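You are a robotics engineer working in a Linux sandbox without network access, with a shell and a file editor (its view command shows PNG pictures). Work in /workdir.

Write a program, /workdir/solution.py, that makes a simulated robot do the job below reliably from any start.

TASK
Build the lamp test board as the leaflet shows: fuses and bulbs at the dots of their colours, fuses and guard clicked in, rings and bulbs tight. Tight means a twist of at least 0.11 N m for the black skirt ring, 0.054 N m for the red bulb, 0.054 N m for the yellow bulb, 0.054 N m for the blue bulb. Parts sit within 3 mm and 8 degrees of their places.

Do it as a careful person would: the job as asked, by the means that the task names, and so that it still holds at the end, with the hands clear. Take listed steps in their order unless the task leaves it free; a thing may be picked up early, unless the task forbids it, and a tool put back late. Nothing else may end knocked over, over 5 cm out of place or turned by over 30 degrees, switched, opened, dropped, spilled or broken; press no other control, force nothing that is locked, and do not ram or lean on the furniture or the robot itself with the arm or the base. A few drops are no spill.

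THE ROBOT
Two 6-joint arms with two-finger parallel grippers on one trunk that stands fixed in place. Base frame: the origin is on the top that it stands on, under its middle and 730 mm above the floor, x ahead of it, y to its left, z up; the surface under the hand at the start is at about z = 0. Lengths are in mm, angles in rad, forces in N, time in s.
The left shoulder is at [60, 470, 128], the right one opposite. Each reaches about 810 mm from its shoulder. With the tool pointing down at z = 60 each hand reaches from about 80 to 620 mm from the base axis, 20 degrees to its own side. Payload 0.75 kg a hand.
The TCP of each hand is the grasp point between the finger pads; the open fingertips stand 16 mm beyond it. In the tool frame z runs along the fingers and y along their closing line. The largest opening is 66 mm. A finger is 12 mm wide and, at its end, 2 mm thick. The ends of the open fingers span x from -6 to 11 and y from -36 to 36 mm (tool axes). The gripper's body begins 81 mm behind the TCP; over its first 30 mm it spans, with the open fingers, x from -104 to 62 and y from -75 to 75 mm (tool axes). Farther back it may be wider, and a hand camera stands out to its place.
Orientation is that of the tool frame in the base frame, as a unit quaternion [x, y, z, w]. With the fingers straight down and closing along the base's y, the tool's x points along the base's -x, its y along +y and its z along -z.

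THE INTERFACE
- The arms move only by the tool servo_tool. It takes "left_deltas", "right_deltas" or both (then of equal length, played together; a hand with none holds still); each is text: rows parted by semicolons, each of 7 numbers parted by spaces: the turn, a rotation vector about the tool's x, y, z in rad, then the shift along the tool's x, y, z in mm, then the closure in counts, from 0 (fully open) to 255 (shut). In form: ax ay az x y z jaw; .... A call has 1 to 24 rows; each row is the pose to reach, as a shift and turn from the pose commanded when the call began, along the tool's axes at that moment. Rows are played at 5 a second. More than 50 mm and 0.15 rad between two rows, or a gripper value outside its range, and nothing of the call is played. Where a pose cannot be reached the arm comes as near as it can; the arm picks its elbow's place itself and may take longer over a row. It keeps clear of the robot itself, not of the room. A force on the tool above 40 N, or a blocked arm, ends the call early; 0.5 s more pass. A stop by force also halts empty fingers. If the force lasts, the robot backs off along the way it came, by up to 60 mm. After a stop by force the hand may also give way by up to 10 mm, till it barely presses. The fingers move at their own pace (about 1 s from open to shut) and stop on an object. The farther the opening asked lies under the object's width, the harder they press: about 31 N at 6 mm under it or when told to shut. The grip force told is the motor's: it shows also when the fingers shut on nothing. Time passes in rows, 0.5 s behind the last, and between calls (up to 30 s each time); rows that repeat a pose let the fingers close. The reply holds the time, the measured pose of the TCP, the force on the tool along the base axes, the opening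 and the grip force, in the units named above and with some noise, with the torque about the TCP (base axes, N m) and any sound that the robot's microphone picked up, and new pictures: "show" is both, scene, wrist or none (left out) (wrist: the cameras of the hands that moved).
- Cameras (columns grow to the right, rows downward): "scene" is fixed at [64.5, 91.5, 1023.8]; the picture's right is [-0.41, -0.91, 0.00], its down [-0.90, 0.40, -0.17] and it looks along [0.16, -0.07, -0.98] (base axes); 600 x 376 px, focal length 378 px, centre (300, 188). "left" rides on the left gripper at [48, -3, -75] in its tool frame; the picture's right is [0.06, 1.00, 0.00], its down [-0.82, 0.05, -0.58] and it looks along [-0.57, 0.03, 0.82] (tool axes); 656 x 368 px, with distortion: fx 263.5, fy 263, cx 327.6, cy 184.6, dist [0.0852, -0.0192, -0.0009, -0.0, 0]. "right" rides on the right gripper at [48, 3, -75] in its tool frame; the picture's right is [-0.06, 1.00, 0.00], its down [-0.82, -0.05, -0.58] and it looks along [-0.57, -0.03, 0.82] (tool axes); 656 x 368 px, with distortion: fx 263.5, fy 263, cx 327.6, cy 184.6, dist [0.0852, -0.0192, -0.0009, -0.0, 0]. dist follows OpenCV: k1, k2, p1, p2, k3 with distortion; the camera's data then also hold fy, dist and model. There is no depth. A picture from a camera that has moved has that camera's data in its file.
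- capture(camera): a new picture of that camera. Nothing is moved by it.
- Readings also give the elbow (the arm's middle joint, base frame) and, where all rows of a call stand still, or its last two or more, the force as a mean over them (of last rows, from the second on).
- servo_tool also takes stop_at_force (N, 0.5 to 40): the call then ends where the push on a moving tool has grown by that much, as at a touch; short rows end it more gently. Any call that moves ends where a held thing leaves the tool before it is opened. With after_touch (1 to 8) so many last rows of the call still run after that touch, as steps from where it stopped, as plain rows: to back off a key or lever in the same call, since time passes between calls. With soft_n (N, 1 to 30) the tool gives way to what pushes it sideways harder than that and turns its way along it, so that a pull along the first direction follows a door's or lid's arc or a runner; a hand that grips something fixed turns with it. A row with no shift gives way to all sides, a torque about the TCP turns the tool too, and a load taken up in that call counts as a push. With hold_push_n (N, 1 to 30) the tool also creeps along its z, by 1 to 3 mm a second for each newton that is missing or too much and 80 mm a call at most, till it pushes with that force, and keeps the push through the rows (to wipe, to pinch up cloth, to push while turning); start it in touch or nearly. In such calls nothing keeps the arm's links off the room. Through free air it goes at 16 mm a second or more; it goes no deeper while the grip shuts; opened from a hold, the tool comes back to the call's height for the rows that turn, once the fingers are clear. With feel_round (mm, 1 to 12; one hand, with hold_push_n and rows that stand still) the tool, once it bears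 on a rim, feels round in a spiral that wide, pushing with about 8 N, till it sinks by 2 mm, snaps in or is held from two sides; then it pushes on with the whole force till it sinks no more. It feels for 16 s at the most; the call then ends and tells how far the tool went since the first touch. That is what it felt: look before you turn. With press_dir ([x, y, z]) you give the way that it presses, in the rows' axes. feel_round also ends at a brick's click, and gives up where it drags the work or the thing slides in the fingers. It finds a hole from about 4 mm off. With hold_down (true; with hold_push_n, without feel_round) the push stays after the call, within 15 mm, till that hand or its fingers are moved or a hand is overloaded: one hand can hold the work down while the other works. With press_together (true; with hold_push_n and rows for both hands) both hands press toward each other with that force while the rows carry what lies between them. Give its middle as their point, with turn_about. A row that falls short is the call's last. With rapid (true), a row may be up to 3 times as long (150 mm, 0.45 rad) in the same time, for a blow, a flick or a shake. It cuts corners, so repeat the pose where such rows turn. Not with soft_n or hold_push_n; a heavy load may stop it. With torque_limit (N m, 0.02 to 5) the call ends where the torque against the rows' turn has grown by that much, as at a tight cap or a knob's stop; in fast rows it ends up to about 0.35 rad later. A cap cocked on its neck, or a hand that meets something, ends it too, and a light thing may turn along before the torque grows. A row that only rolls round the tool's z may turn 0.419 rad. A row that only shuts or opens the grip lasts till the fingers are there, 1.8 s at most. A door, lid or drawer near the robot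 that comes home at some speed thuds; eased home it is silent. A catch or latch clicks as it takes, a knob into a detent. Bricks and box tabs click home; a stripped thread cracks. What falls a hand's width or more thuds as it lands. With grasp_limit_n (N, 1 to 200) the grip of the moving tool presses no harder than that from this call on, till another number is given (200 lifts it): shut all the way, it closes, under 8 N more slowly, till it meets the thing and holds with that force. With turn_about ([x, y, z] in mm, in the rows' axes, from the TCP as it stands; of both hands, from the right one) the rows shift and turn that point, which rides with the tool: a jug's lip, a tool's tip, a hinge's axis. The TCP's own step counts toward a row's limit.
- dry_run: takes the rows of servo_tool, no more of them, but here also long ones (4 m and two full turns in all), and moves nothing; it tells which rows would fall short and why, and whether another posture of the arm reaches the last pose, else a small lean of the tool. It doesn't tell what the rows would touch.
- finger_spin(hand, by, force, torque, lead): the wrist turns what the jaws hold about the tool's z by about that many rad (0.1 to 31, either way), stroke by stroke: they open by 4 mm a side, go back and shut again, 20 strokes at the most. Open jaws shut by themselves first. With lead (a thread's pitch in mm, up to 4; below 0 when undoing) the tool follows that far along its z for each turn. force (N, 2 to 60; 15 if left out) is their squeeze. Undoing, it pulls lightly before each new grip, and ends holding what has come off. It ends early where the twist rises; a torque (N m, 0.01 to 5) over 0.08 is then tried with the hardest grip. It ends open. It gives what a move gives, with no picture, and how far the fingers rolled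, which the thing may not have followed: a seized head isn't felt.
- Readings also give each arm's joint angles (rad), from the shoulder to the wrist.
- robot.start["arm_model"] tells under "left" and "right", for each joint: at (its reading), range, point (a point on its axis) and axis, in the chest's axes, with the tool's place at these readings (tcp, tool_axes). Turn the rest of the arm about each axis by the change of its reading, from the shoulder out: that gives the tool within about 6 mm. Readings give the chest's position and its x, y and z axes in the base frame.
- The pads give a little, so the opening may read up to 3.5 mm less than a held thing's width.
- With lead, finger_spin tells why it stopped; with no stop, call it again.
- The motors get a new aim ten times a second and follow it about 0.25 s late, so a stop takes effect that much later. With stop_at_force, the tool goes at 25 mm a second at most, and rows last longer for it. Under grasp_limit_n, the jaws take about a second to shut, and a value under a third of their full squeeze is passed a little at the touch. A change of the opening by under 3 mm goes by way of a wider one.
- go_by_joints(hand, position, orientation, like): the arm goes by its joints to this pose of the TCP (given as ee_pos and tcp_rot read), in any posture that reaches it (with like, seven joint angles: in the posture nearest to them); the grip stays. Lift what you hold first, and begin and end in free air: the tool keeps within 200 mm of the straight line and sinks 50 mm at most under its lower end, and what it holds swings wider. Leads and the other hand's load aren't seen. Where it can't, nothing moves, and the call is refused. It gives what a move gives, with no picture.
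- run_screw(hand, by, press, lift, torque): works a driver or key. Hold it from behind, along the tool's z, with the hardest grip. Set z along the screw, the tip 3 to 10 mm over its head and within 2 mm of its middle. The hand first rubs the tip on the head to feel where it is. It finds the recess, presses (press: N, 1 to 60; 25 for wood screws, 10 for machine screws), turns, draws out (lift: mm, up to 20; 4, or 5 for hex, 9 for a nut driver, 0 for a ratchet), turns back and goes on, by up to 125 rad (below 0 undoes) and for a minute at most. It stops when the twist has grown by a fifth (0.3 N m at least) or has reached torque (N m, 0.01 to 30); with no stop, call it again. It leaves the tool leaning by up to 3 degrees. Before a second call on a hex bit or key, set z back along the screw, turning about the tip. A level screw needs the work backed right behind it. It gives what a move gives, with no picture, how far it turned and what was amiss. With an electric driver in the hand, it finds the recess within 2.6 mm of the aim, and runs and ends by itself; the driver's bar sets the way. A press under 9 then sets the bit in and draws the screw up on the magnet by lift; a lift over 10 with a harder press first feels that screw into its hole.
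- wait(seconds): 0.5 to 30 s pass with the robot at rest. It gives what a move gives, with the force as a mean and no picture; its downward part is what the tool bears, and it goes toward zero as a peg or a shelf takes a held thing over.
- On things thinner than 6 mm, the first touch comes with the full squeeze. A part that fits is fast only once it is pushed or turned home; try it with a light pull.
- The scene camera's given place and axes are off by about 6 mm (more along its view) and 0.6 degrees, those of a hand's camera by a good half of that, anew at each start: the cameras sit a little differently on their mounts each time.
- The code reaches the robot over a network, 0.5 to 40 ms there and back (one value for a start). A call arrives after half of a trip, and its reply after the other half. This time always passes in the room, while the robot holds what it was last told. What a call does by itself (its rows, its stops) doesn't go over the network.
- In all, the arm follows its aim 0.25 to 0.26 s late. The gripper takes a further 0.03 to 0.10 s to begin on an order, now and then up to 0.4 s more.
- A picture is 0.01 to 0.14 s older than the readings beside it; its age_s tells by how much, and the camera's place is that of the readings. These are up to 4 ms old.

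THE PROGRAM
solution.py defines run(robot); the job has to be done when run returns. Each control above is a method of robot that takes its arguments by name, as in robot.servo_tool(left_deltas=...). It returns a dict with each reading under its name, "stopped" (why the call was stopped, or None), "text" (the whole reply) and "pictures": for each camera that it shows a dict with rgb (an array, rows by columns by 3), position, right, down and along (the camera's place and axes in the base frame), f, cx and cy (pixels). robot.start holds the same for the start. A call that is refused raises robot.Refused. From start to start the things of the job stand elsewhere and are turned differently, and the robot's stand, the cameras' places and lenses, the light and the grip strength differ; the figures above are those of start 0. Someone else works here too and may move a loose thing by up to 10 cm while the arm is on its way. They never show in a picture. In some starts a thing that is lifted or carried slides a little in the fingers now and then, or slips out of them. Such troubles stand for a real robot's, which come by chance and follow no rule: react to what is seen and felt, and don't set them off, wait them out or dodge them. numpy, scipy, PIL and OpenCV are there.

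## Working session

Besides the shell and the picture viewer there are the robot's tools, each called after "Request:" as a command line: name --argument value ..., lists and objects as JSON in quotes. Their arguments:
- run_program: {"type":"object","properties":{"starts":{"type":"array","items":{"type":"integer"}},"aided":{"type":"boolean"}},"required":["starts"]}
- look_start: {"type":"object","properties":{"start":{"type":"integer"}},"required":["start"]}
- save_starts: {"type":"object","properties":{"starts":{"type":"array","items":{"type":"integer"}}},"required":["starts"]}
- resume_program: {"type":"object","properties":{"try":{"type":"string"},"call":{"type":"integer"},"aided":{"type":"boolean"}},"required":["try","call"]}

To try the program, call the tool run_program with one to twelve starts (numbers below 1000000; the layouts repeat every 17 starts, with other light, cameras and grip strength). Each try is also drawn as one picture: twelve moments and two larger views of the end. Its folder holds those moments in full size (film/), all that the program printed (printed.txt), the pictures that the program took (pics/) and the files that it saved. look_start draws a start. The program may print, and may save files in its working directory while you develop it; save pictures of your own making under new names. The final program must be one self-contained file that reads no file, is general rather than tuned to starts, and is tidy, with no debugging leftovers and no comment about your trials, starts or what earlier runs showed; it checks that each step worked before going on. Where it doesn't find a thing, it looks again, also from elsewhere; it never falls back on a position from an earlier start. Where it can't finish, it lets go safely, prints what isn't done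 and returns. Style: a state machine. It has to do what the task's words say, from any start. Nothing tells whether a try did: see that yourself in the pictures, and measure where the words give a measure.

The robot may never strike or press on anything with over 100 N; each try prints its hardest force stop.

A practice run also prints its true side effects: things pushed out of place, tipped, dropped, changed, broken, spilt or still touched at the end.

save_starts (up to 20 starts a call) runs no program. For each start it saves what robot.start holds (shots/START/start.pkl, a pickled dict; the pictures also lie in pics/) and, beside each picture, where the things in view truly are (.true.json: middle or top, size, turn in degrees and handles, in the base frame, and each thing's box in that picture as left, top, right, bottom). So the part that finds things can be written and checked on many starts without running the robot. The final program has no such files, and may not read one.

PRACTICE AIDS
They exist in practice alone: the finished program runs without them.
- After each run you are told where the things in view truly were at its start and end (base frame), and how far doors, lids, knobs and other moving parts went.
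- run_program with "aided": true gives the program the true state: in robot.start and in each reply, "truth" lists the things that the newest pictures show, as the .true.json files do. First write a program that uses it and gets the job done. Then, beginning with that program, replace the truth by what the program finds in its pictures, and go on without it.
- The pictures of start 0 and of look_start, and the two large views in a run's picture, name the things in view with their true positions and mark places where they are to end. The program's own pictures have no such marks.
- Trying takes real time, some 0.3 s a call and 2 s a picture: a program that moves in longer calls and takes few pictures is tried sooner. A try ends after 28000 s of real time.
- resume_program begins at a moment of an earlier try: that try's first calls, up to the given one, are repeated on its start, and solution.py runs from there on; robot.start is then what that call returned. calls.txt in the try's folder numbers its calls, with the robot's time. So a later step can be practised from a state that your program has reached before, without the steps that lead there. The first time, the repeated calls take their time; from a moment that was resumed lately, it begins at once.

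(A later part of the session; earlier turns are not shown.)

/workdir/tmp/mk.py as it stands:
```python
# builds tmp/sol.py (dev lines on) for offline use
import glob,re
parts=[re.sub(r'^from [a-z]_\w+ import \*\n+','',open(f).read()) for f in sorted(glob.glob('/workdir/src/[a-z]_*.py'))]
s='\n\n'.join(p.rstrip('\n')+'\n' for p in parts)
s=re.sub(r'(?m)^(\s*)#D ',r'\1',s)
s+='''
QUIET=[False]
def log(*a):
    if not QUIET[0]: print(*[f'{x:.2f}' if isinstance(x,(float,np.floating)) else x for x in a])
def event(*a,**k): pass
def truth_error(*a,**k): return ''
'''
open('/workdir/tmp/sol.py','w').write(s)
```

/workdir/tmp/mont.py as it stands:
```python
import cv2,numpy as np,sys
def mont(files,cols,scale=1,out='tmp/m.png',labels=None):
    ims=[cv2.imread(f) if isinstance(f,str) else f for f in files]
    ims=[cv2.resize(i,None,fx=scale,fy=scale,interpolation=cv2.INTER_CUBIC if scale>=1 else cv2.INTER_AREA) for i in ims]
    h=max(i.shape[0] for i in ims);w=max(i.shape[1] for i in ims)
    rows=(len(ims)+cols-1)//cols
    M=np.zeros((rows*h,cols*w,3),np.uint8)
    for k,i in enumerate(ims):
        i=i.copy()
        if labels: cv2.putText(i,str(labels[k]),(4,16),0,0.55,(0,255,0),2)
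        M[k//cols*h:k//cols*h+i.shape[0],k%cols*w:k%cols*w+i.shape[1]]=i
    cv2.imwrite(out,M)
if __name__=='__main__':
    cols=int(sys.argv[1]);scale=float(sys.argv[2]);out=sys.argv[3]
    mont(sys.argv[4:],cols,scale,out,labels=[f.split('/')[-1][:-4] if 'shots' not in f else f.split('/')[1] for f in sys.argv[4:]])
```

```bash
cd /workdir && cat src/h_station.py
```

```text
from g_parts import *

# ---------------------------------------------------------------- moving about and looking

PARK = (300, 470, 260)
# For the left hand: x, y, z, yaw and pitch in degrees. The right hand mirrors them.
SURVEY = ((380, 380, 230, 0, -20), (380, 150, 230, 0, -20), (230, 130, 230, 0, -20), (100, 200, 230, -70, -15),
          (200, 330, 230, -20, -20))
SECOND_SURVEY = ((440, 300, 220, 50, 10), (420, 120, 200, -60, 10), (300, 60, 200, 30, -10), (170, 90, 220, -110, -10),
                 (90, 180, 200, -165, 0), (380, 470, 220, -70, 0))
SAFE_HEIGHT = 125.0  # of the tool, above every part of the kit


def count_near(place, others):
    return sum(length((place - other)[:2]) < 18 for other in others)


def evidence_for(kind, fit, views, masks):
    """How well all pictures that show its place bear out a fit. Places far from the kit count less."""
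    middle = apply(fit.pose, kind.middle)
    checks = [kind.fit(view, fit.pose, hidden=mask) for view, mask in zip(views, masks)
              if unit(view.camera[:3, 3] - middle)[2] > 0.55 and view.shows(view.project(middle), mask)]
    scores = [check.score for check in checks if check.share > 0.6]
    remote = np.clip(max(middle[0] - 560, -middle[0] - 20, abs(middle[1]) - 450) / 1000, 0, 0.1)
    return (sum(scores) + fit.score + 0.5) / (len(scores) + 2) - remote


class Part:
    """One part of the kit. Its pose is None while its place is not known."""

    def __init__(self, kind):
        self.kind, self.pose, self.seat = kind, None, None
        self.doubtful = False  # it was seen only faintly, so something taller may stand in its place
        self.wedged = False  # the fingers met something else on their way to it
        self.sized_up_at = np.inf  # where it was when it was last seen from the side

    @property
    def middle(self):
        return apply(self.pose, self.kind.middle)


class Station:
    """The two arms and what is known of the table."""

    def __init__(self, robot, parts):
        self.robot, self.parts = robot, parts
        self.arms = [Arm(robot, name) for name in ("left", "right")]
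        self.room = Room()
        self.board = self.first_place = None  # the base's pose, and its corners when the table was surveyed
        self.views, self.sightings, self.finger_fits = [], [], {}
        self.finds = []  # each kind and pose in which a part was found

    def bodies(self, without=None):
        """The corners of the base and of each part whose place is known."""
        if self.board is None:
            return []
        return [apply(self.board, box(*BOARD_HALF, 0, BOARD_TOP))] + self.part_bodies(without)

    def part_bodies(self, without=None):
        return [apply(part.pose, part.kind.corners) for part in self.parts if part.pose is not None and part is not without]

    def free_round(self, places, without=None, caution=1.0):
        """How far places on the table are from the parts, and from the racks on which they may have been found."""
        free = Solids(self.part_bodies(without)).clearances(places)
        for kind, T in self.finds:
            if kind.rack:
                free = np.minimum(free, np.linalg.norm(places - T[:3, 3], axis=1) - caution * kind.rack)
        return free

    def lies_on_board(self, part):
        return part.pose is not None and bool(np.all(np.abs(apply(inverse(self.board), part.middle)[:2]) < BOARD_HALF))

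    def move_board(self, seen):
        board = shift(*seen[:2, 3], 0) @ spin(heading(seen[:3, 0]))
        for part in self.parts:
            if part.seat is not None:
                part.pose = board @ inverse(self.board) @ part.pose
        self.board = board

    def clearance(self, arm, q, solids, points=None):
        points = apply(arm.chain.tool(q + arm.offsets), hand_points(arm.width) if points is None else points)
        return min(solids.clearances(points).min(), self.room.clearance(points), arm_clearance(arm, q))

    def park(self, arm):
        goal = pointing_down(np.multiply(PARK, [1, arm.side, 1]), 0.0)
        if length(goal[:3, 3] - arm.tool[:3, 3]) > 60:
            q = arm.solve(goal)
            q[5] = np.clip(arm.q[5], -1.6, 1.6)
            self.travel(arm, arm.chain.tool(q + arm.offsets), alone=False)

    def make_way_for(self, arm):
        self.park(next(other for other in self.arms if other is not arm))

    def travel(self, arm, goal, load=None, alone=True):
        """Takes the tool to a pose by the lowest way that is clear. The load's corners are in the tool's axes."""
        if alone:
            self.make_way_for(arm)
        arm.fix_aim()
        solids, here = Solids(self.bodies()), arm.tool
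        points = hand_points(max(arm.width, arm.jaw))
        points = points if load is None else np.vstack([points, load])
        ends = [arm.q, arm.solve(goal)]
        enough = min([20.0] + [self.clearance(arm, q, solids, points) - 2 for q in ends])
        middle = (here[:3, 3] + goal[:3, 3]) / 2
        best = (-np.inf, ends)
        for rise, detour in itertools.product((None, 0, 20, 45, 80, 140), (0, 0.5, 1)):
            stops = list(ends)
            if rise is not None:
                height = max(here[2, 3], goal[2, 3]) + rise
                stops[1:1] = [arm.solve(shift(0, 0, height - T[2, 3]) @ T) for T in (here, goal)]
            if detour:
                half = len(stops) // 2
                q = arm.between(stops[half - 1], stops[half], 0.5)
                aside = ([260, 200 * arm.side, 0] - middle) * [detour, detour, 0]
                stops.insert(half, np.r_[arm.chain.solve(shift(*aside) @ arm.chain.tool(q))[:5], q[5]])
            stops = stops[:1] + [b for a, b in zip(stops, stops[1:]) if length(b - a) > 0.004]
            way = [q for a, b in zip(stops, stops[1:]) for q in arm.straight(a, b)] or ends[1:]
            least = min(self.clearance(arm, q, solids, points) for q in way)
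            if least > best[0] + 2:
                best = (least, way)
            if least >= enough:
                break
        #D if best[0] < 8: log('tight way', best[0], enough, goal[:3, 3])
        arm.follow(best[1])

    def look(self, arm):
        reply = arm.play([arm.aim], show="wrist")
        view = View(reply["pictures"][arm.name], arm.q)
        if arm.width > OPEN - 1 and self.board is None:
            fit = fit_fingers(view, arm.told_mount, OPEN)
            if arm.name not in self.finger_fits or fit.support > self.finger_fits[arm.name].support:
                self.finger_fits[arm.name] = fit
                arm.mount = arm.told_mount @ step_pose(fit.values)
        view.camera = arm.camera_at(view.q)
        hide_fingers(view, arm.mount, arm.width)
        #D event('view', arm=arm.name, q=arm.q, truth=SPY.truth, width=arm.width, camera=view.camera, mount=arm.mount, tool=arm.tool, board=self.board)
        return view

    def viewpoint(self, arm, target, distance, roll, pitch=0.0, slant=0.25, lowest=SAFE_HEIGHT):
        """A tool pose from which the camera sees the target at this slant to the fingers, leaning if it must."""
        outward = heading(target - arm.chain.shoulder)
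        solids = Solids(self.bodies())
        for lean in np.radians([0, 8, -8, 16, -16, 24, 32, -24, 40]):
            T = pose(turn(-level(outward + np.pi / 2) * lean)) @ pointing_down(0 * Z, outward + roll, pitch)
            T[:3, 3] = target - T[:3, :3] @ (arm.mount[:3, 3] + distance * unit([-slant, 0, 1]))
            T[2, 3] = max(T[2, 3], lowest + 70 * abs(np.sin(lean)))
            q = arm.solve(T, 0.04)
            if q is not None and self.clearance(arm, q, solids, hand_points(OPEN)) > 15:
                return T
        return None

    def look_from(self, arm, goal):
        """A picture from this pose, or from as near to it as the arm gets."""
        try:
            self.travel(arm, goal)
        except Trouble:
            arm.retreat(30)
        return self.look(arm)

    def side_views(self, arm, part):
        """Pictures of a part from low down, from those sides where no other part is in the way."""
        solids, target = Solids(self.part_bodies(part)), part.middle * [1, 1, 0.6]
        arm.jaw = OPEN
        for roll in (0.0, 1.8, -1.8, 0.9, -0.9, 2.6, -2.6):
            goal = self.viewpoint(arm, target, 220, roll, 0.1, 1.1, 85)
            if goal is not None and solids.clearances(np.linspace(target, (goal @ arm.mount)[:3, 3], 25)[3:]).min() > 8:
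                yield self.look_from(arm, goal)

    def survey_from(self, arm, goal):
        view = self.look_from(arm, goal)
        self.views.append((arm, view))
        fit = find_board(view)
        if fit is not None:
            self.sightings.append(Sighting(arm, view, fit))

    def rounds(self, spots, arms=None):
        """Each arm with each of these poses to look from."""
        return [(arm, pointing_down((x, y * arm.side, z), np.radians(yaw * arm.side), np.radians(pitch)))
                for arm in arms or self.arms for x, y, z, yaw, pitch in spots]

    def calibrate(self):
        self.board = calibrate(self.arms, self.sightings, [self.finger_fits[arm.name] for arm in self.arms])
        self.first_place = self.bodies()[0]
        for arm, view in self.views:
            view.camera = arm.camera_at(view.q)

    def chart(self):
        #D if not self.views: return
        known = [self.first_place] + [apply(T, kind.corners) for kind, T in self.finds]
        self.room.chart([view for _, view in self.views], lambda view: view.hidden_with(known))

    def hidden_from_search(self, view, clips):
        """What a search for loose parts passes over: the solid parts that are known, the base's dots and maybe its clips."""
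        marks = [dot(i) + lathe((radius, 0)) for i in range(3) for dot, radius in ((lamp_dot, 6), (fuse_dot, 3))]
        marks += [box(*BLOCK_HALF, BOARD_TOP, 33) + FUSE_Y * Y] * clips
        guard = next(part for part in self.parts if isinstance(part.kind, Guard))
        return view.hidden_with(self.part_bodies(guard) + [apply(self.board, mark) for mark in marks])

    def take_stock(self, kind, views, fallen=False, doubted=()):
        """Gives the missing parts of a kind the places on which the pictures agree best."""
        missing = [part for part in self.parts if part.kind is kind and part.pose is None]
        if not missing:
            return
        seek = kind.seek_fallen if fallen else kind.seek
        masks = [self.hidden_from_search(view, kind.clicks and not fallen) for view in views]
        fits = sorted((fit for view, mask in zip(views, masks) for fit in seek(view, mask)), key=lambda fit: -fit.score)
        places, ranked = list(doubted) * 3, []
        for fit in fits:
            middle = apply(fit.pose, kind.middle)
            if len(ranked) < 20 and count_near(middle, places) < 1 + 2 * kind.floats:
                places.append(middle)
                ranked.append((evidence_for(kind, fit, views, masks), middle, fit.pose))
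        places = []
        for evidence, middle, T in sorted(ranked, key=lambda entry: -entry[0]):
            #D if not count_near(middle, places) and evidence > 0.48: log('stock', kind.name, evidence, truth_error(kind, T))
            if missing and evidence > (0.55 if len(views) > 1 else 0.6) and not count_near(middle, places):
                part = missing.pop()
                part.pose, part.doubtful = T, evidence < 0.68
                places.append(middle)
                self.finds.append((kind, T))

    def see_board(self, view, near, held=()):
        """The base's pose as a picture shows it round the point near, or None if it is not where it was."""
        hidden = view.hidden_with(self.part_bodies() + list(held))
        for spread, reaches in (([1.5, 1.5, 0.6, 0.003, 0.003, 0.01], (8, 4, 2.5)), ([6, 6, 0.6, 0.003, 0.003, 0.08], (24, 10, 4, 2.5))):
            fit = fit_board(view, self.board, spread, reaches, hidden, near)
            #D log('  board', fit.support, fit.count, fit.values[:3], fit.values[3:] * 1000, np.sqrt(np.diag(fit.covariance))[:3])
            if fit.support > 0.75 and fit.count >= 30:
                seen = view.camera @ fit.local
                self.move_board(seen)
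                return seen
        return None

    def study_board(self):
        """Looks at the base from many sides with each hand, which tells how the arms truly stand."""
        self.calibrate()
        for arm in self.arms[::-1]:
            middle = apply(self.board, (0, -15, BOARD_TOP))
            nearer = self.board[:3, 0] * np.sign(self.board[:3, 0] @ (arm.chain.shoulder - middle))
            for roll, along, distance, pitch in ((0.0, -30, 190, 0.2), (1.0, 70, 230, -0.25), (2.4, 0, 190, 0.0),
                                                 (1.6, -40, 180, 0.15), (0.0, 50, 260, -0.3), (-1.2, 80, 180, 0.1),
                                                 (-2.3, 20, 240, -0.2), (-1.6, -20, 180, -0.1)):
                goal = self.viewpoint(arm, middle + along * nearer, distance, roll * arm.side, pitch)
                if goal is not None:
                    self.survey_from(arm, goal)
        self.calibrate()
```

```bash
cd /workdir && cat src/g_parts.py
```

```text
from f_room import *

# ---------------------------------------------------------------- the parts

LEANING = np.array([6, 6, 6, 0.2, 0.2, 0.3])  # how far a part that does not lie flat may be from a guess
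SEATED = np.array([1, 1, 4, 0.03, 0.03, 0.1])  # and one that is in its seat
PAINTS = {"red": unit([1, -0.8, -0.3]), "yellow": unit([0.4, 0.6, -1]), "blue": unit([-1, 0, 1])}
PALER = unit([-0.5, 0, 1])  # than wood
NEAR_AND_FAR = ((8, 4, 2.5), (20, 8, 4, 2.5))  # pixels within which a fit seeks edges, round by round


def best_of(fits):
    return max(fits, key=lambda fit: fit.score)


def likely(fit, score):
    return fit.score > score and fit.share > 0.5


def lean_cost(pitch):
    return 4 * pitch ** 2 + 0.5 * abs(pitch)


class Thread:
    """How a part is screwed on: mm a turn, turns, the twist that is tight, the squeeze for it and the seat's play in rad."""

    def __init__(self, pitch, turns, tight, squeeze, play):
        self.pitch, self.angle, self.squeeze, self.play = pitch, 2 * np.pi * turns, squeeze, play
        self.limit = tight + 0.03

    def advance(self, turned):
        return self.pitch * np.clip(turned, 0, self.angle) / (2 * np.pi)


class Kind:
    """A sort of part: its shape, its looks, how it is gripped and where it belongs. Its z is up once it is fitted."""

    period = np.pi  # it looks the same when turned by this much about z; None if it is round
    rests = ((np.eye(4), 1),)  # how it may lie on the table, and at how many headings to try each
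    spread = np.array([5, 5, 1.2, 0.008, 0.008, 0.3])  # how far its pose may be from such a guess
    held_spread = np.array([2, 1, 2, 0.02, 0.06, 0.06])  # the same in the fingers, in the tool's axes
    swings = (-0.24, -0.12, 0.12, 0.24)  # turns by which a fit may be stuck beside the true heading
    floats = False  # whether it is found at any height, as on a rack
    pitches = (0, 0.15, -0.15, 0.3, -0.3, 0.45, -0.45)  # by which the fingers may lean when they hold it
    rack = 0.0  # how far a wooden rack, which looks like bare table, may reach round where it is found
    sunk = -np.inf  # up to which height its seat hides it
    bore = 0.0  # within which radius it is seen from inside
    askew = ()  # how it may hang in its seat instead of sitting in it
    wiggle = 0.0  # by how much it is turned to and fro to make it drop in
    slack = 3.0  # by how much it may seem too high when it sits
    stances = None  # the ways it may point, if a look from above does not tell
    thread = None
    clicks = False

    def symmetries(self):
        """The turns that leave the part as it is."""
        return [spin(angle) for angle in np.arange(0, 6.28, self.period or np.pi / 12)]

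    def turned_like(self, T, other):
        """The pose that looks like T and is turned most like the other."""
        angle = heading(T[:3, :3].T @ other[:3, 0])
        return T @ spin(angle - wrap(angle, self.period) if self.period else angle)

    def grip(self, angle=0.0, pitch=0.0, along=0.0):
        """The part's pose in the tool's axes."""
        return shift(0.5 if self.thread else 2.0, 0, self.depth) @ inverse(pointing_down(self.handle + along * X, angle, pitch))

    def grips(self):
        """The ways to hold the part, each with a cost."""
        return [(lean_cost(pitch), self.grip(angle, pitch))
                for pitch in self.pitches for angle in np.arange(0, self.period or 0.1, np.pi / 12)]

    def end_grips(self):
        """Ways to draw the part out from where the fingers find no room at its middle."""
        return []

    def width_in(self, grip):
        return self.width

    def opening_for(self, grip):
        return min(self.width_in(grip) + 17, OPEN)

    def outlines(self, view, local, above):
        """Masks of the part's tell-tale patch in a picture, and of a band round it."""
        inner, outer = np.zeros((2, view.rows, view.columns), np.uint8)
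        corners = apply(local, np.maximum(self.patch, (-np.inf, -np.inf, above)))
        view.cover(inner, corners, 0)
        view.cover(outer, corners, 2 + int(1000 / length(corners.mean(0))))
        return inner > 0, outer > inner

    def fit(self, view, guess, spread=None, reaches=(8, 4, 2.5), hidden=None, axes=np.eye(3), above=-np.inf):
        """Fits the part near a pose; the fit's score tells from 0 to 1 how well the picture bears it out."""
        def edges_for(eye):
            edges = self.edges(eye)
            return edges[(edges.points[:, 2] > above) | (np.hypot(*edges.points[:, :2].T) < self.bore)]

        pivot = pose(axes, apply(guess, self.middle))
        local, back = inverse(view.camera) @ pivot, inverse(pivot) @ guess
        hidden, spread = view.hidden if hidden is None else hidden, self.spread if spread is None else spread
        fit = Fit(view, edges_for, lambda values: local @ step_pose(values) @ back, spread, reaches, hidden)
        fit.pose, fit.score = view.camera @ fit.local, 0.0
        if fit.support > 0.3 and abs(fit.values[2]) < 2.5 * spread[2] + 2:
            cue = self.cue_in(view)
            inner, outer = (cue[mask & (hidden == 0)] for mask in self.outlines(view, fit.local, above))
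            contrast = inner.sum() / max(len(inner), 1) - 0.5 * outer.sum() / max(len(outer), 1)
            fit.score = fit.support * float(np.clip(contrast / self.contrast, 0, 1))
        return fit

    def fit_seated(self, view, guess):
        """Fits the part in its seat, where it may also hang askew."""
        fit = self.fit(view, guess, SEATED, (14, 4, 2.5), above=self.sunk)
        others = [self.fit(view, guess @ askew, SEATED, above=self.sunk) for askew in self.askew]
        return max([fit] + others, key=lambda other: other.support + 0.03 * (other is fit))

    def polish(self, view, fit, hidden, spread=None):
        """The best of the fits that begin turned, nearer and farther than this one."""
        for starts in ([(angle, 0) for angle in self.swings], [(0, share) for share in (-0.04, 0, 0.04)]):
            middle = apply(fit.pose, self.middle)
            sight = middle - view.camera[:3, 3]
            guesses = [shift(*middle + share * sight * self.floats) @ spin(angle) @ shift(*-middle) @ fit.pose for angle, share in starts]
            fit = best_of([fit] + [self.fit(view, guess, spread, (5, 2.5), hidden) for guess in guesses])
        return fit

    def refit(self, view, guess, hidden):
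        """Fits the part from near by, where it was seen from afar. It may lean on something."""
        middle = apply(guess, self.middle)
        first = best_of(self.fit(view, guess, None, reaches, hidden) for reaches in NEAR_AND_FAR)
        best = best_of([self.polish(view, first, hidden)] + self.seek(view, hidden, middle))
        leant = tilt(guess) > 0.15
        if best.score < 0.8 or leant:
            first = best_of(self.fit(view, T, LEANING, reaches, hidden) for T in (guess, best.pose) for reaches in NEAR_AND_FAR)
            leaning = self.polish(view, first, hidden, LEANING)
            if leaning.score > best.score + (-0.02 if leant else 0.1):
                return leaning
        return best

    def cue_in(self, view):
        if self.name not in view.cues:
            view.cues = {self.name: self.cue(view)}
        return view.cues[self.name]

    def spots(self, view, rest, hidden):
        """Places, with a heading, where a picture shows a patch of the part's colour and size."""
        cell, height, eye = self.half[1] / 4, apply(rest, self.middle)[2], view.camera[:3, 3]
        steps = np.arange(-1.6, 1.6, cell / (eye[2] - height)) * (eye[2] - height)
        places = np.stack(np.meshgrid(eye[0] + steps, eye[1] + steps, [height], indexing="ij"), -1)[:, :, 0]
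        pixels = view.project(places)
        shown = view.shows(pixels, hidden).astype(np.float32)
        cue = shown * view.sample(self.cue_in(view).astype(np.float32), pixels)
        steps = np.arange(-1, 1.001, 1 / (self.half[0] // cell + 6)) * (self.half[0] // cell + 6) * cell
        offsets = np.stack(np.meshgrid(steps, steps, [0], indexing="ij"), -1)[:, :, 0]
        headings, scores = np.arange(0, np.pi, np.pi / 24 if self.half[0] > self.half[1] else np.pi), []
        for angle in headings:
            along, across = np.abs(offsets @ level(angle)), offsets @ level(angle + np.pi / 2)
            radius = np.hypot(np.maximum(along - self.half[0] + self.half[1], 0), across) / self.half[1]
            inner, outer = ((mask / mask.sum()).astype(np.float32) for mask in (radius < 1, abs(radius - 2) < 0.35))
            scores.append(cv2.filter2D(cue, -1, inner) / np.maximum(cv2.filter2D(shown, -1, inner), 0.8)
                          - cv2.filter2D(cue, -1, outer) / np.maximum(cv2.filter2D(shown, -1, outer), 0.1))
        score = np.max(scores, 0)
        peaks = np.argwhere((score > 0.3) & (score == cv2.dilate(score, np.ones((11, 11)))))
        found = []
        for i, j in sorted(peaks, key=lambda peak: -score[tuple(peak)]):
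            if len(found) < 8 and all(length(places[i, j] - other) > self.half[0] for other, _ in found):
                found.append((places[i, j], headings[np.argmax([layer[i, j] for layer in scores])]))
        return found

    def fit_any_way(self, view, rest, place, angle, tries, hidden=None):
        """The best of the fits that begin at several headings."""
        span = self.period if self.period and tilt(rest) < 0.1 else 2 * np.pi
        centred = shift(*-apply(rest, self.middle)) @ rest
        reach = np.clip(round(130 * self.half[1] / length(place - view.camera[:3, 3])), 6, 20)
        return best_of(self.fit(view, shift(*place) @ spin(angle + span * k / tries) @ centred, None, (reach, 4, 2.5), hidden)
                       for k in range(tries))

    def first_fits(self, view, hidden, rests, near=None):
        return [self.fit_any_way(view, rest, place, angle, tries, hidden) for rest, tries in rests
                for place, angle in self.spots(view, rest, hidden) if near is None or length((place - near)[:2]) < 30]

    def seek(self, view, hidden, near=None):
        """Fits of all that looks like this part in a picture, or near a place in it."""
        fits = [self.polish(view, fit, hidden) for fit in self.first_fits(view, hidden, self.rests, near) if likely(fit, 0.4)]
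        return [fit for fit in fits if likely(fit, 0.5)]

    def seek_fallen(self, view, hidden):
        """The same for a part that may also lie on the base or lean on something."""
        rests = [(raised(rest, height), tries) for rest, tries in self.rests for height in (0, BOARD_TOP + 1)]
        fits = sorted((fit for fit in self.first_fits(view, hidden, rests) if likely(fit, 0.3)), key=lambda fit: -fit.score)
        return [fit for fit in (self.refit(view, fit.pose, hidden) for fit in fits[:4]) if likely(fit, 0.5)]


class Fuse(Kind):
    middle, half, contrast = 0 * Z, (7, 7), 0.65
    corners = lathe((5.1, -19), (5.1, 19))[:, ::-1]
    patch = lathe((4.6, -9), (4.6, 9))[:, ::-1]
    rests = ((shift(0, 0, 11), 10),)
    spread = np.array([5, 5, 5, 0.012, 0.012, 0.3])
    held_spread = np.array([2, 1, 1.5, 0.02, 0.02, 0.06])
    handle, depth, width = 0 * Z, 12.0, 10.0
    seat_height, entry, clicks = 31.0, 5.0, True
    end_play = 1.0
    rack, floats = 65.0, True

    def __init__(self, colour):
        self.colour, self.name = colour, f"{colour} fuse"

    def symmetries(self):
        return [pose(turn(X * roll)) @ flip for roll in (0, 0.12, -0.12) for flip in super().symmetries()]

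    def grips(self):
        return [(lean_cost(pitch), self.grip(0, pitch)) for pitch in self.pitches]

    def end_grips(self):
        by_one_end = [(0.8 + lean_cost(pitch), self.grip(0, pitch, 18.5)) for pitch in self.pitches[:3]]
        return by_one_end + [(0.4 + lean_cost(pitch) + abs(aside) / 10, shift(aside, 0, 0) @ self.grip(np.pi / 2, pitch))
                             for pitch in self.pitches[:5] for aside in (0, -2, 4)]

    def width_in(self, grip):
        return 38.0 if abs(grip[1, 0]) > 0.7 else self.width

    def cue(self, view):
        return view.painted(self.colour)

    def edges(self, eye):
        paint = PAINTS[self.colour]
        edges = [flanks(eye, -8.5 * X, 8.5 * X, 4.85, paint, 1.2)]
        for end in (-1, 1):
            band, cap = (circle(end * x * X, radius, count=24, axes=(Y, Z)) for x, radius in ((9.3, 4.85), (18.85, 4.9)))
            band = band[facing(band, eye, 0.2)]
            edges += [Edges(band.points, band.along, -end * X, paint), cap[facing(cap, eye, 0.2) | (eye[0] * end > 25)],
                      flanks(eye, end * 10 * X, end * 18 * X, 4.97, ANY, 1.5, 0.35)]
        return joined(edges)


class Guard(Kind):
    name = "clear guard"
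    middle, half, contrast = 11 * Z, (77, 14), 0.5
    corners = patch = np.vstack([box(x, 13, 0, 21.5) for x in (77, 46, 15)])
    handle, depth, width = 14 * Z, 8.0, 26.0
    seat_height, entry, clicks = 18.5, 15.0, True
    end_play = 3.0

    def grips(self):
        return [(lean_cost(pitch) + abs(along) / 40, self.grip(0, pitch, along))
                for pitch in self.pitches for along in (0, 20, -20, 40, -40)]

    def cue(self, view):
        warmth = (view.tone[..., 1] ** 2 - view.tone[..., 2] ** 2) / (view.value + 10)
        wooden = (view.wooden() & (view.hidden == 0)).astype(np.float32)
        usual = cv2.blur(warmth * wooden, (161, 161)) / (cv2.blur(wooden, (161, 161)) + 1e-3)
        return (cv2.blur(warmth, (3, 3)) < 0.75 * usual) & (view.saturation > 0.17) & (np.abs(view.hue - 20) < 20)

    def edges(self, eye):
        return box_rim(eye, (-77, -13, 0), (77, 13, 20.7), unit([-0.2, -0.6, 1]), 2.0, 0.4)


class Foot(Kind):
    name = "cream foot"
    middle, half, contrast = 10 * Z, (22, 22), 0.65
    corners = patch = np.vstack([box(29, 20, 0, 7.5), lathe((17.8, 23.8))])
    rests = ((np.eye(4), 8),)
    handle, depth, width = 17 * Z, 10.0, 35.5
    seat_height, entry = 19.0, 7.0

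    def cue(self, view):
        return (view.saturation < 0.33) & (view.value > 85) & ((np.abs(view.hue - 50) < 26) | (view.value > 240))

    def edges(self, eye):
        plate = joined([box_rim(eye, (-28.87, -19.83, 0), (28.87, 19.83, 7.5), unit([0, 0.5, 1]))]
                       + [circle((x, 0, 7.5), 2.6, -BRIGHT, 14) for x in (-23.45, 23.45)])
        outer, inner = circle(Z * 23.5, 17.2, ANY, 48, 0.6), circle(Z * 23.3, 15.7, -BRIGHT, 48)
        collar = joined([outer, inner[facing(inner, eye)]])
        return joined([beside(plate, eye, 19, 0, 24), collar[np.abs(collar.points[:, 0]) > 6.5]])


class Shell(Kind):
    name = "brass shell"
    middle, half, contrast = 16 * Z, (14, 14), 0.6
    patch = lathe((14.2, 0), (14.2, 25))
    corners = np.vstack([patch, box(3, 17.7, 10, 15)])
    rests = ((np.eye(4), 6),)
    handle, depth, width = 21 * Z, 12.0, 28.5
    seat_height, entry, sunk = 27.0, 16.0, 17.0
    bore, wiggle, slack = 13.2, 0.08, 2.4
    askew = tuple(shift(0, 0, 13.7) @ pose(turn(X * angle)) @ shift(0, 0, -12) for angle in (0.12, -0.12))

    def grips(self):
        """Best between the lugs, with one of them in sight."""
        return [(cost + 2 * (abs(grip[1, 1]) - 0.55) ** 2 + (abs(grip[1, 1]) > 0.8), grip) for cost, grip in super().grips()]

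    def polish(self, view, fit, hidden, spread=None):
        """Turns the fit so that the lugs lie where the picture is more golden than beside them."""
        band = joined([circle(15 * Z, radius, count=120) for radius in (15.5, 16.2, 16.9)])
        points = beside(band, inverse(fit.local)[:3, 3], 14.8, 0, 25).points
        pixels = view.image_of(apply(fit.local, points))
        colours = view.sample(view.rgb, pixels).astype(float)
        gold = colours @ (-0.5, 1, -0.5) / (colours[:, 0] + 20)
        angles = np.radians(np.arange(-90, 90, 3))
        apart = np.abs(wrap(np.arctan2(-points[:, 0], points[:, 1]) - angles[:, None], np.pi))
        on, off = (mask & view.shows(pixels, hidden) for mask in (apart < 0.15, np.abs(apart - 0.35) < 0.12))
        rise = on @ gold / np.maximum(on.sum(1), 1) - off @ gold / np.maximum(off.sum(1), 1)
        angle = angles[np.argmax(rise * np.sqrt(np.minimum(on.sum(1), off.sum(1)).clip(0, 20)))]
        return self.fit(view, fit.pose @ spin(angle), spread, (4, 2.5), hidden)

    def cue(self, view):
        golden = (np.abs(view.hue - 47) < 17) & ((view.saturation > 0.35) | (view.value > 240))
        return golden | ((np.abs(view.hue - 30) < 14) & (view.saturation > 0.73))

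    def edges(self, eye):
        foot = circle(Z * 0.8, 14.3, ANY, 40, 0.6)
        lugs = joined([box_rim(eye, (-2.9, low, 10), (2.9, high, 15), ANY, 1.0, 1.0)
                       for low, high in ((14, 17.7), (-17.7, -14))])
        floor = circle(Z * 2.3, 13.15, ANY, 48)
        at_rim = floor.points + (eye - floor.points) * 22.6 / max(eye[2] - 2.3, 1)
        return joined([circle(Z * 24.9, radius, ANY, 48, 0.8) for radius in (13.25, 13.55)]
                      + [floor[np.hypot(*at_rim[:, :2].T) < 12.2], flanks(eye, 2 * Z, 24 * Z, 14.2, weight=0.6),
                         foot[facing(foot, eye, 0.1)], beside(lugs, eye, 14.8, 0, 25)])


class Ring(Kind):
    name, period = "black ring", None
    middle, half, contrast = 16 * Z, (20, 20), 0.5
    corners = patch = lathe((22, 0), (21.2, 27))
    handle, depth, width = 19 * Z, 9.0, 42.5
    seat_height, entry = 33.0, 10.0
    thread = Thread(pitch=2.0, turns=2.0, tight=0.11, squeeze=18.0, play=0.0)

    def cue(self, view):
        return (view.saturation * view.value < 32) & (view.value < 135)

    def edges(self, eye):
        foot, far, near = (circle(Z * 2.5, 21.9, -BRIGHT, 48), circle(Z * 27.2, 20.9, -unit([1, 0.2, -0.3]), 64),
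                           circle(Z * 27.2, 20.9, ANY, 64))
        return joined([far[~facing(far, eye)], near[facing(near, eye)], circle(Z * 27.2, 16.8, ANY, 48),
                       flanks(eye, 2 * Z, 26 * Z, 21.3, -BRIGHT, weight=0.6), foot[facing(foot, eye, 0.1)]])


class Bulb(Kind):
    period = None
    middle, half, contrast = 50.5 * Z, (20, 20), 0.75
    patch = lathe(*((22.3 * np.cos(angle), 50.5 + 22.3 * np.sin(angle)) for angle in np.linspace(-1.3, 1.3, 7)))
    corners = np.vstack([patch, lathe((8, 0), (13.3, 6))])
    rests = ((shift(0, 0, 3), 1), (shift(0, 0, 12) @ pose(turn(Y * np.radians(78))), 12))
    spread = np.array([5, 5, 4, 0.02, 0.02, 0.3])
    handle, depth, width = middle, 8.0, 44.0
    pitches = Kind.pitches + (0.6, -0.6, 0.75, -0.75)
    seat_height, entry, sunk = 35.5, 11.0, 27.0
    rack, floats = 75.0, True
    stances = np.array([turn(level(2.4 * k) * (k ** 0.5 / 60 + k / 3500)) for k in range(4000)])  # from upright to lying
    thread = Thread(pitch=3.6, turns=1.5, tight=0.054, squeeze=12.0, play=0.16)

    def __init__(self, colour):
        self.colour, self.name = colour, f"{colour} bulb"

    def cue(self, view):
        return view.painted(self.colour)

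    def edges(self, eye):
        paint = PAINTS[self.colour]
        ball, hem = ball_rim(eye, self.middle, 22.15, paint, 64), circle(Z * 30, 13.7, count=48)
        hem = hem[facing(hem, eye, 0.15)]
        neck = joined([Edges(hem.points, hem.along, Z, paint), flanks(eye, 23 * Z, 29 * Z, 13.2, PALER, 1.0),
                       flanks(eye, 7 * Z, 21 * Z, 12.6, ANY, 2.0, 0.4)])
        sight = unit(eye - neck.points)
        clear = np.linalg.norm(np.cross(self.middle - neck.points, sight), axis=1) > 23.2
        return joined([ball[ball.points[:, 2] > 41], neck[clear | (eye[2] < 30)]])

    def turned_like(self, T, other):
        """A bulb that has stayed in its place keeps its axis, unless it lies with its neck in plain view."""
        step = apply(T, self.middle) - apply(other, self.middle)
        if length(step) > 12 or tilt(T) > 0.8 and tilt(inverse(T) @ other) < 0.4:
            return super().turned_like(T, other)
        return shift(*step) @ other

    def votes(self, view, middle):
        """For each stance, how well a picture shows the paint's hem and the flanks of the white collar below it."""
        eye, axes = view.camera[:3, 3] - middle, self.stances[:, None, :, 2]
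        aside = unit(np.cross(axes, eye))

        def vote(points, inward, change):
            inner, outer = (view.project(middle + points + side * inward) for side in (1.1, -1.1))
            step = np.maximum((view.sample(view.tone, inner) - view.sample(view.tone, outer)) @ change, 0)
            clear = np.clip(np.linalg.norm(np.cross(points, unit(eye - points)), axis=2) - 22.7, 0, 1) * view.shows(outer)
            return (clear * (step / (step + 1.5) - 0.3)).mean(1) / np.maximum(clear.mean(1), 0.7)

        arc, heights = np.linspace(-1.2, 1.2, 13)[:, None], np.linspace(-31, -21.5, 7)[:, None]
        outward = np.cos(arc) * np.cross(aside, axes) + np.sin(arc) * aside
        return (2 * vote(13.7 * outward - 20.5 * axes, unit(axes - outward), PAINTS[self.colour])
                + sum(vote(side * 13.1 * aside + heights * axes, -side * aside, PALER) for side in (-1, 1)))

    def standing(self, middle, votes, axis):
        """The pose with the most votes near this axis that keeps the neck above the table. Nearly upright counts as upright."""
        axes = self.stances[:, :, 2]
        buried = middle[2] - self.middle[2] * axes[:, 2] < -12
        stance = self.stances[np.argmax(votes - 0.5 * np.linalg.norm(axes - axis, axis=1) - 10 * buried)]
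        return pose(stance if tilt(stance) > 0.07 else np.eye(3), middle) @ shift(*-self.middle)
```

```bash
cd /workdir && cat tmp/show.py tmp/load.py && rm -f tmp/a.png && python3 tmp/show.py 025_start85:51 025_start85:77 025_start85:103 025_start85:130
```

```text
# show.py run:pic[:x,y,z[:r]] ...  -> tmp/a.png  (crop round a point; default: 30 mm below the tool)
from load import *
import os
if os.path.exists('tmp/a.png'): os.remove('tmp/a.png')
ims=[]
for a in sys.argv[1:]:
    f=a.split(':'); v=next(views('runs/'+f[0],lambda e:e['pic']==int(f[1])))
    p=np.array(f[2].split(','),float) if len(f)>2 and ',' in f[2] else apply(v.e['tool'],(0,0,float(f[2]) if len(f)>2 and f[2] else 40))
    ims.append(crop(v,p,float(f[3]) if len(f)>3 else 50,330))
while len(ims)%3 and len(ims)>3: ims.append(ims[0]*0)
cv2.imwrite('tmp/a.png',np.vstack([np.hstack(ims[i:i+3]) for i in range(0,len(ims),3)]))
import sys,pickle,glob,json; sys.path[:0]=['tmp','src']
import cv2,numpy as np
from mont import mont
np.set_printoptions(precision=2,suppress=True,linewidth=200)
def pics(run): return sorted([f for f in glob.glob(run+'/pics/*.png') if not f.split('/')[-1].startswith('000_')],key=lambda f:int(f.split('/')[-1].split('_')[0]))
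def picture(f):
    d=json.load(open(f[:-4]+'.json')); d['rgb']=cv2.imread(f)[:,:,::-1].copy(); return d
def events(run): return pickle.load(open(run+'/events.pkl','rb'))
import mk
from sol import *
import sol
class Fake:
    def __init__(s,run,E=None):
        E=E or events(run); s.start=dict(E[0]['start']); s.start['pictures']={n:picture(f'{run}/pics/000_{n}.png') for n in('left','right','scene')}
def draw(v,fits,sc=2,im=None,col=(0,255,0)):
    if im is None: im=cv2.resize(v.rgb[:,:,::-1],None,fx=sc,fy=sc,interpolation=cv2.INTER_CUBIC)
    for f in fits:
        P=apply(f.local,f.match.edges.points) if hasattr(f,'local') else f
        for u in (v.image_of(P)+0.5)*sc-0.5: cv2.circle(im,tuple(np.round(u).astype(int)),(sc>2)+(sc>6)*2,col,-1)
    return im
def outline(v,im,sc=2,mask=None):
    cs,_=cv2.findContours(cv2.resize(v.hidden if mask is None else mask,None,fx=sc,fy=sc,interpolation=0),cv2.RETR_LIST,1); cv2.drawContours(im,cs,-1,(255,255,0),1); return im
def views(run,test=lambda e:True):
    P=pics(run);E=events(run); cal=[e for e in E if e['kind']=='calibrated']; rb=Fake(run,E); arms={n:Arm(rb,n) for n in('left','right')}
    for a,o,m in zip(arms.values(),cal[0]['offsets'],cal[0]['mounts']): a.offsets,a.mount=o,m
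    for e in E:
        if e['kind']=='view' and test(e):
            v=View(picture(P[e['pic']-1]),e['q']); a=arms[e['arm']]; v.camera=a.camera_at(v.q); hide_fingers(v,a.mount,e['width']); v.e=e; v.arm=a; v.run=run; v.board=cal[0]['board']; yield v
def crop(v,p,r,size=300,im=None,sc=1,flip=True):
    c=v.project(np.array(p,float)); h=r*263/length(p-v.camera[:3,3]); k=size/(2*h)
    M=np.array([[k/sc,0,size/2-k*(c[0]+.5-.5/sc)],[0,k/sc,size/2-k*(c[1]+.5-.5/sc)]]); o=cv2.warpAffine(v.rgb[:,:,::-1] if im is None else im,M,(size,size),flags=cv2.INTER_CUBIC)
    return o[::-1,::-1].copy() if flip else o
def kinds(): return [Fuse(c) for c in COLOURS]+[Guard(),Foot(),Shell(),Ring()]+[Bulb(c) for c in COLOURS]
def same(k,t): return t['name'].split()[-1]==k.name.split()[-1] and t['name'].split()[0]==k.name.split()[0]
def tmid(t):
    c=np.array(t['centre'])
    if t['name'].endswith('bulb'): c=c+14*Z if t['tilt']<30 else c+14*level(np.radians(t['yaw']+90))
    return c
def alltruth(E,upto=10**9):
    T=[]
    for e in E:
        if e['n']>upto: break
        for t in e.get('truth') or []:
            if not any(u['name']==t['name'] and length(np.subtract(u['centre'],t['centre']))<10 for u in T): T.append(t)
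    return T
def lp(T): return np.r_[T[:3,3],np.degrees(turn_vector(T[:3,:3]))].round(1)
```

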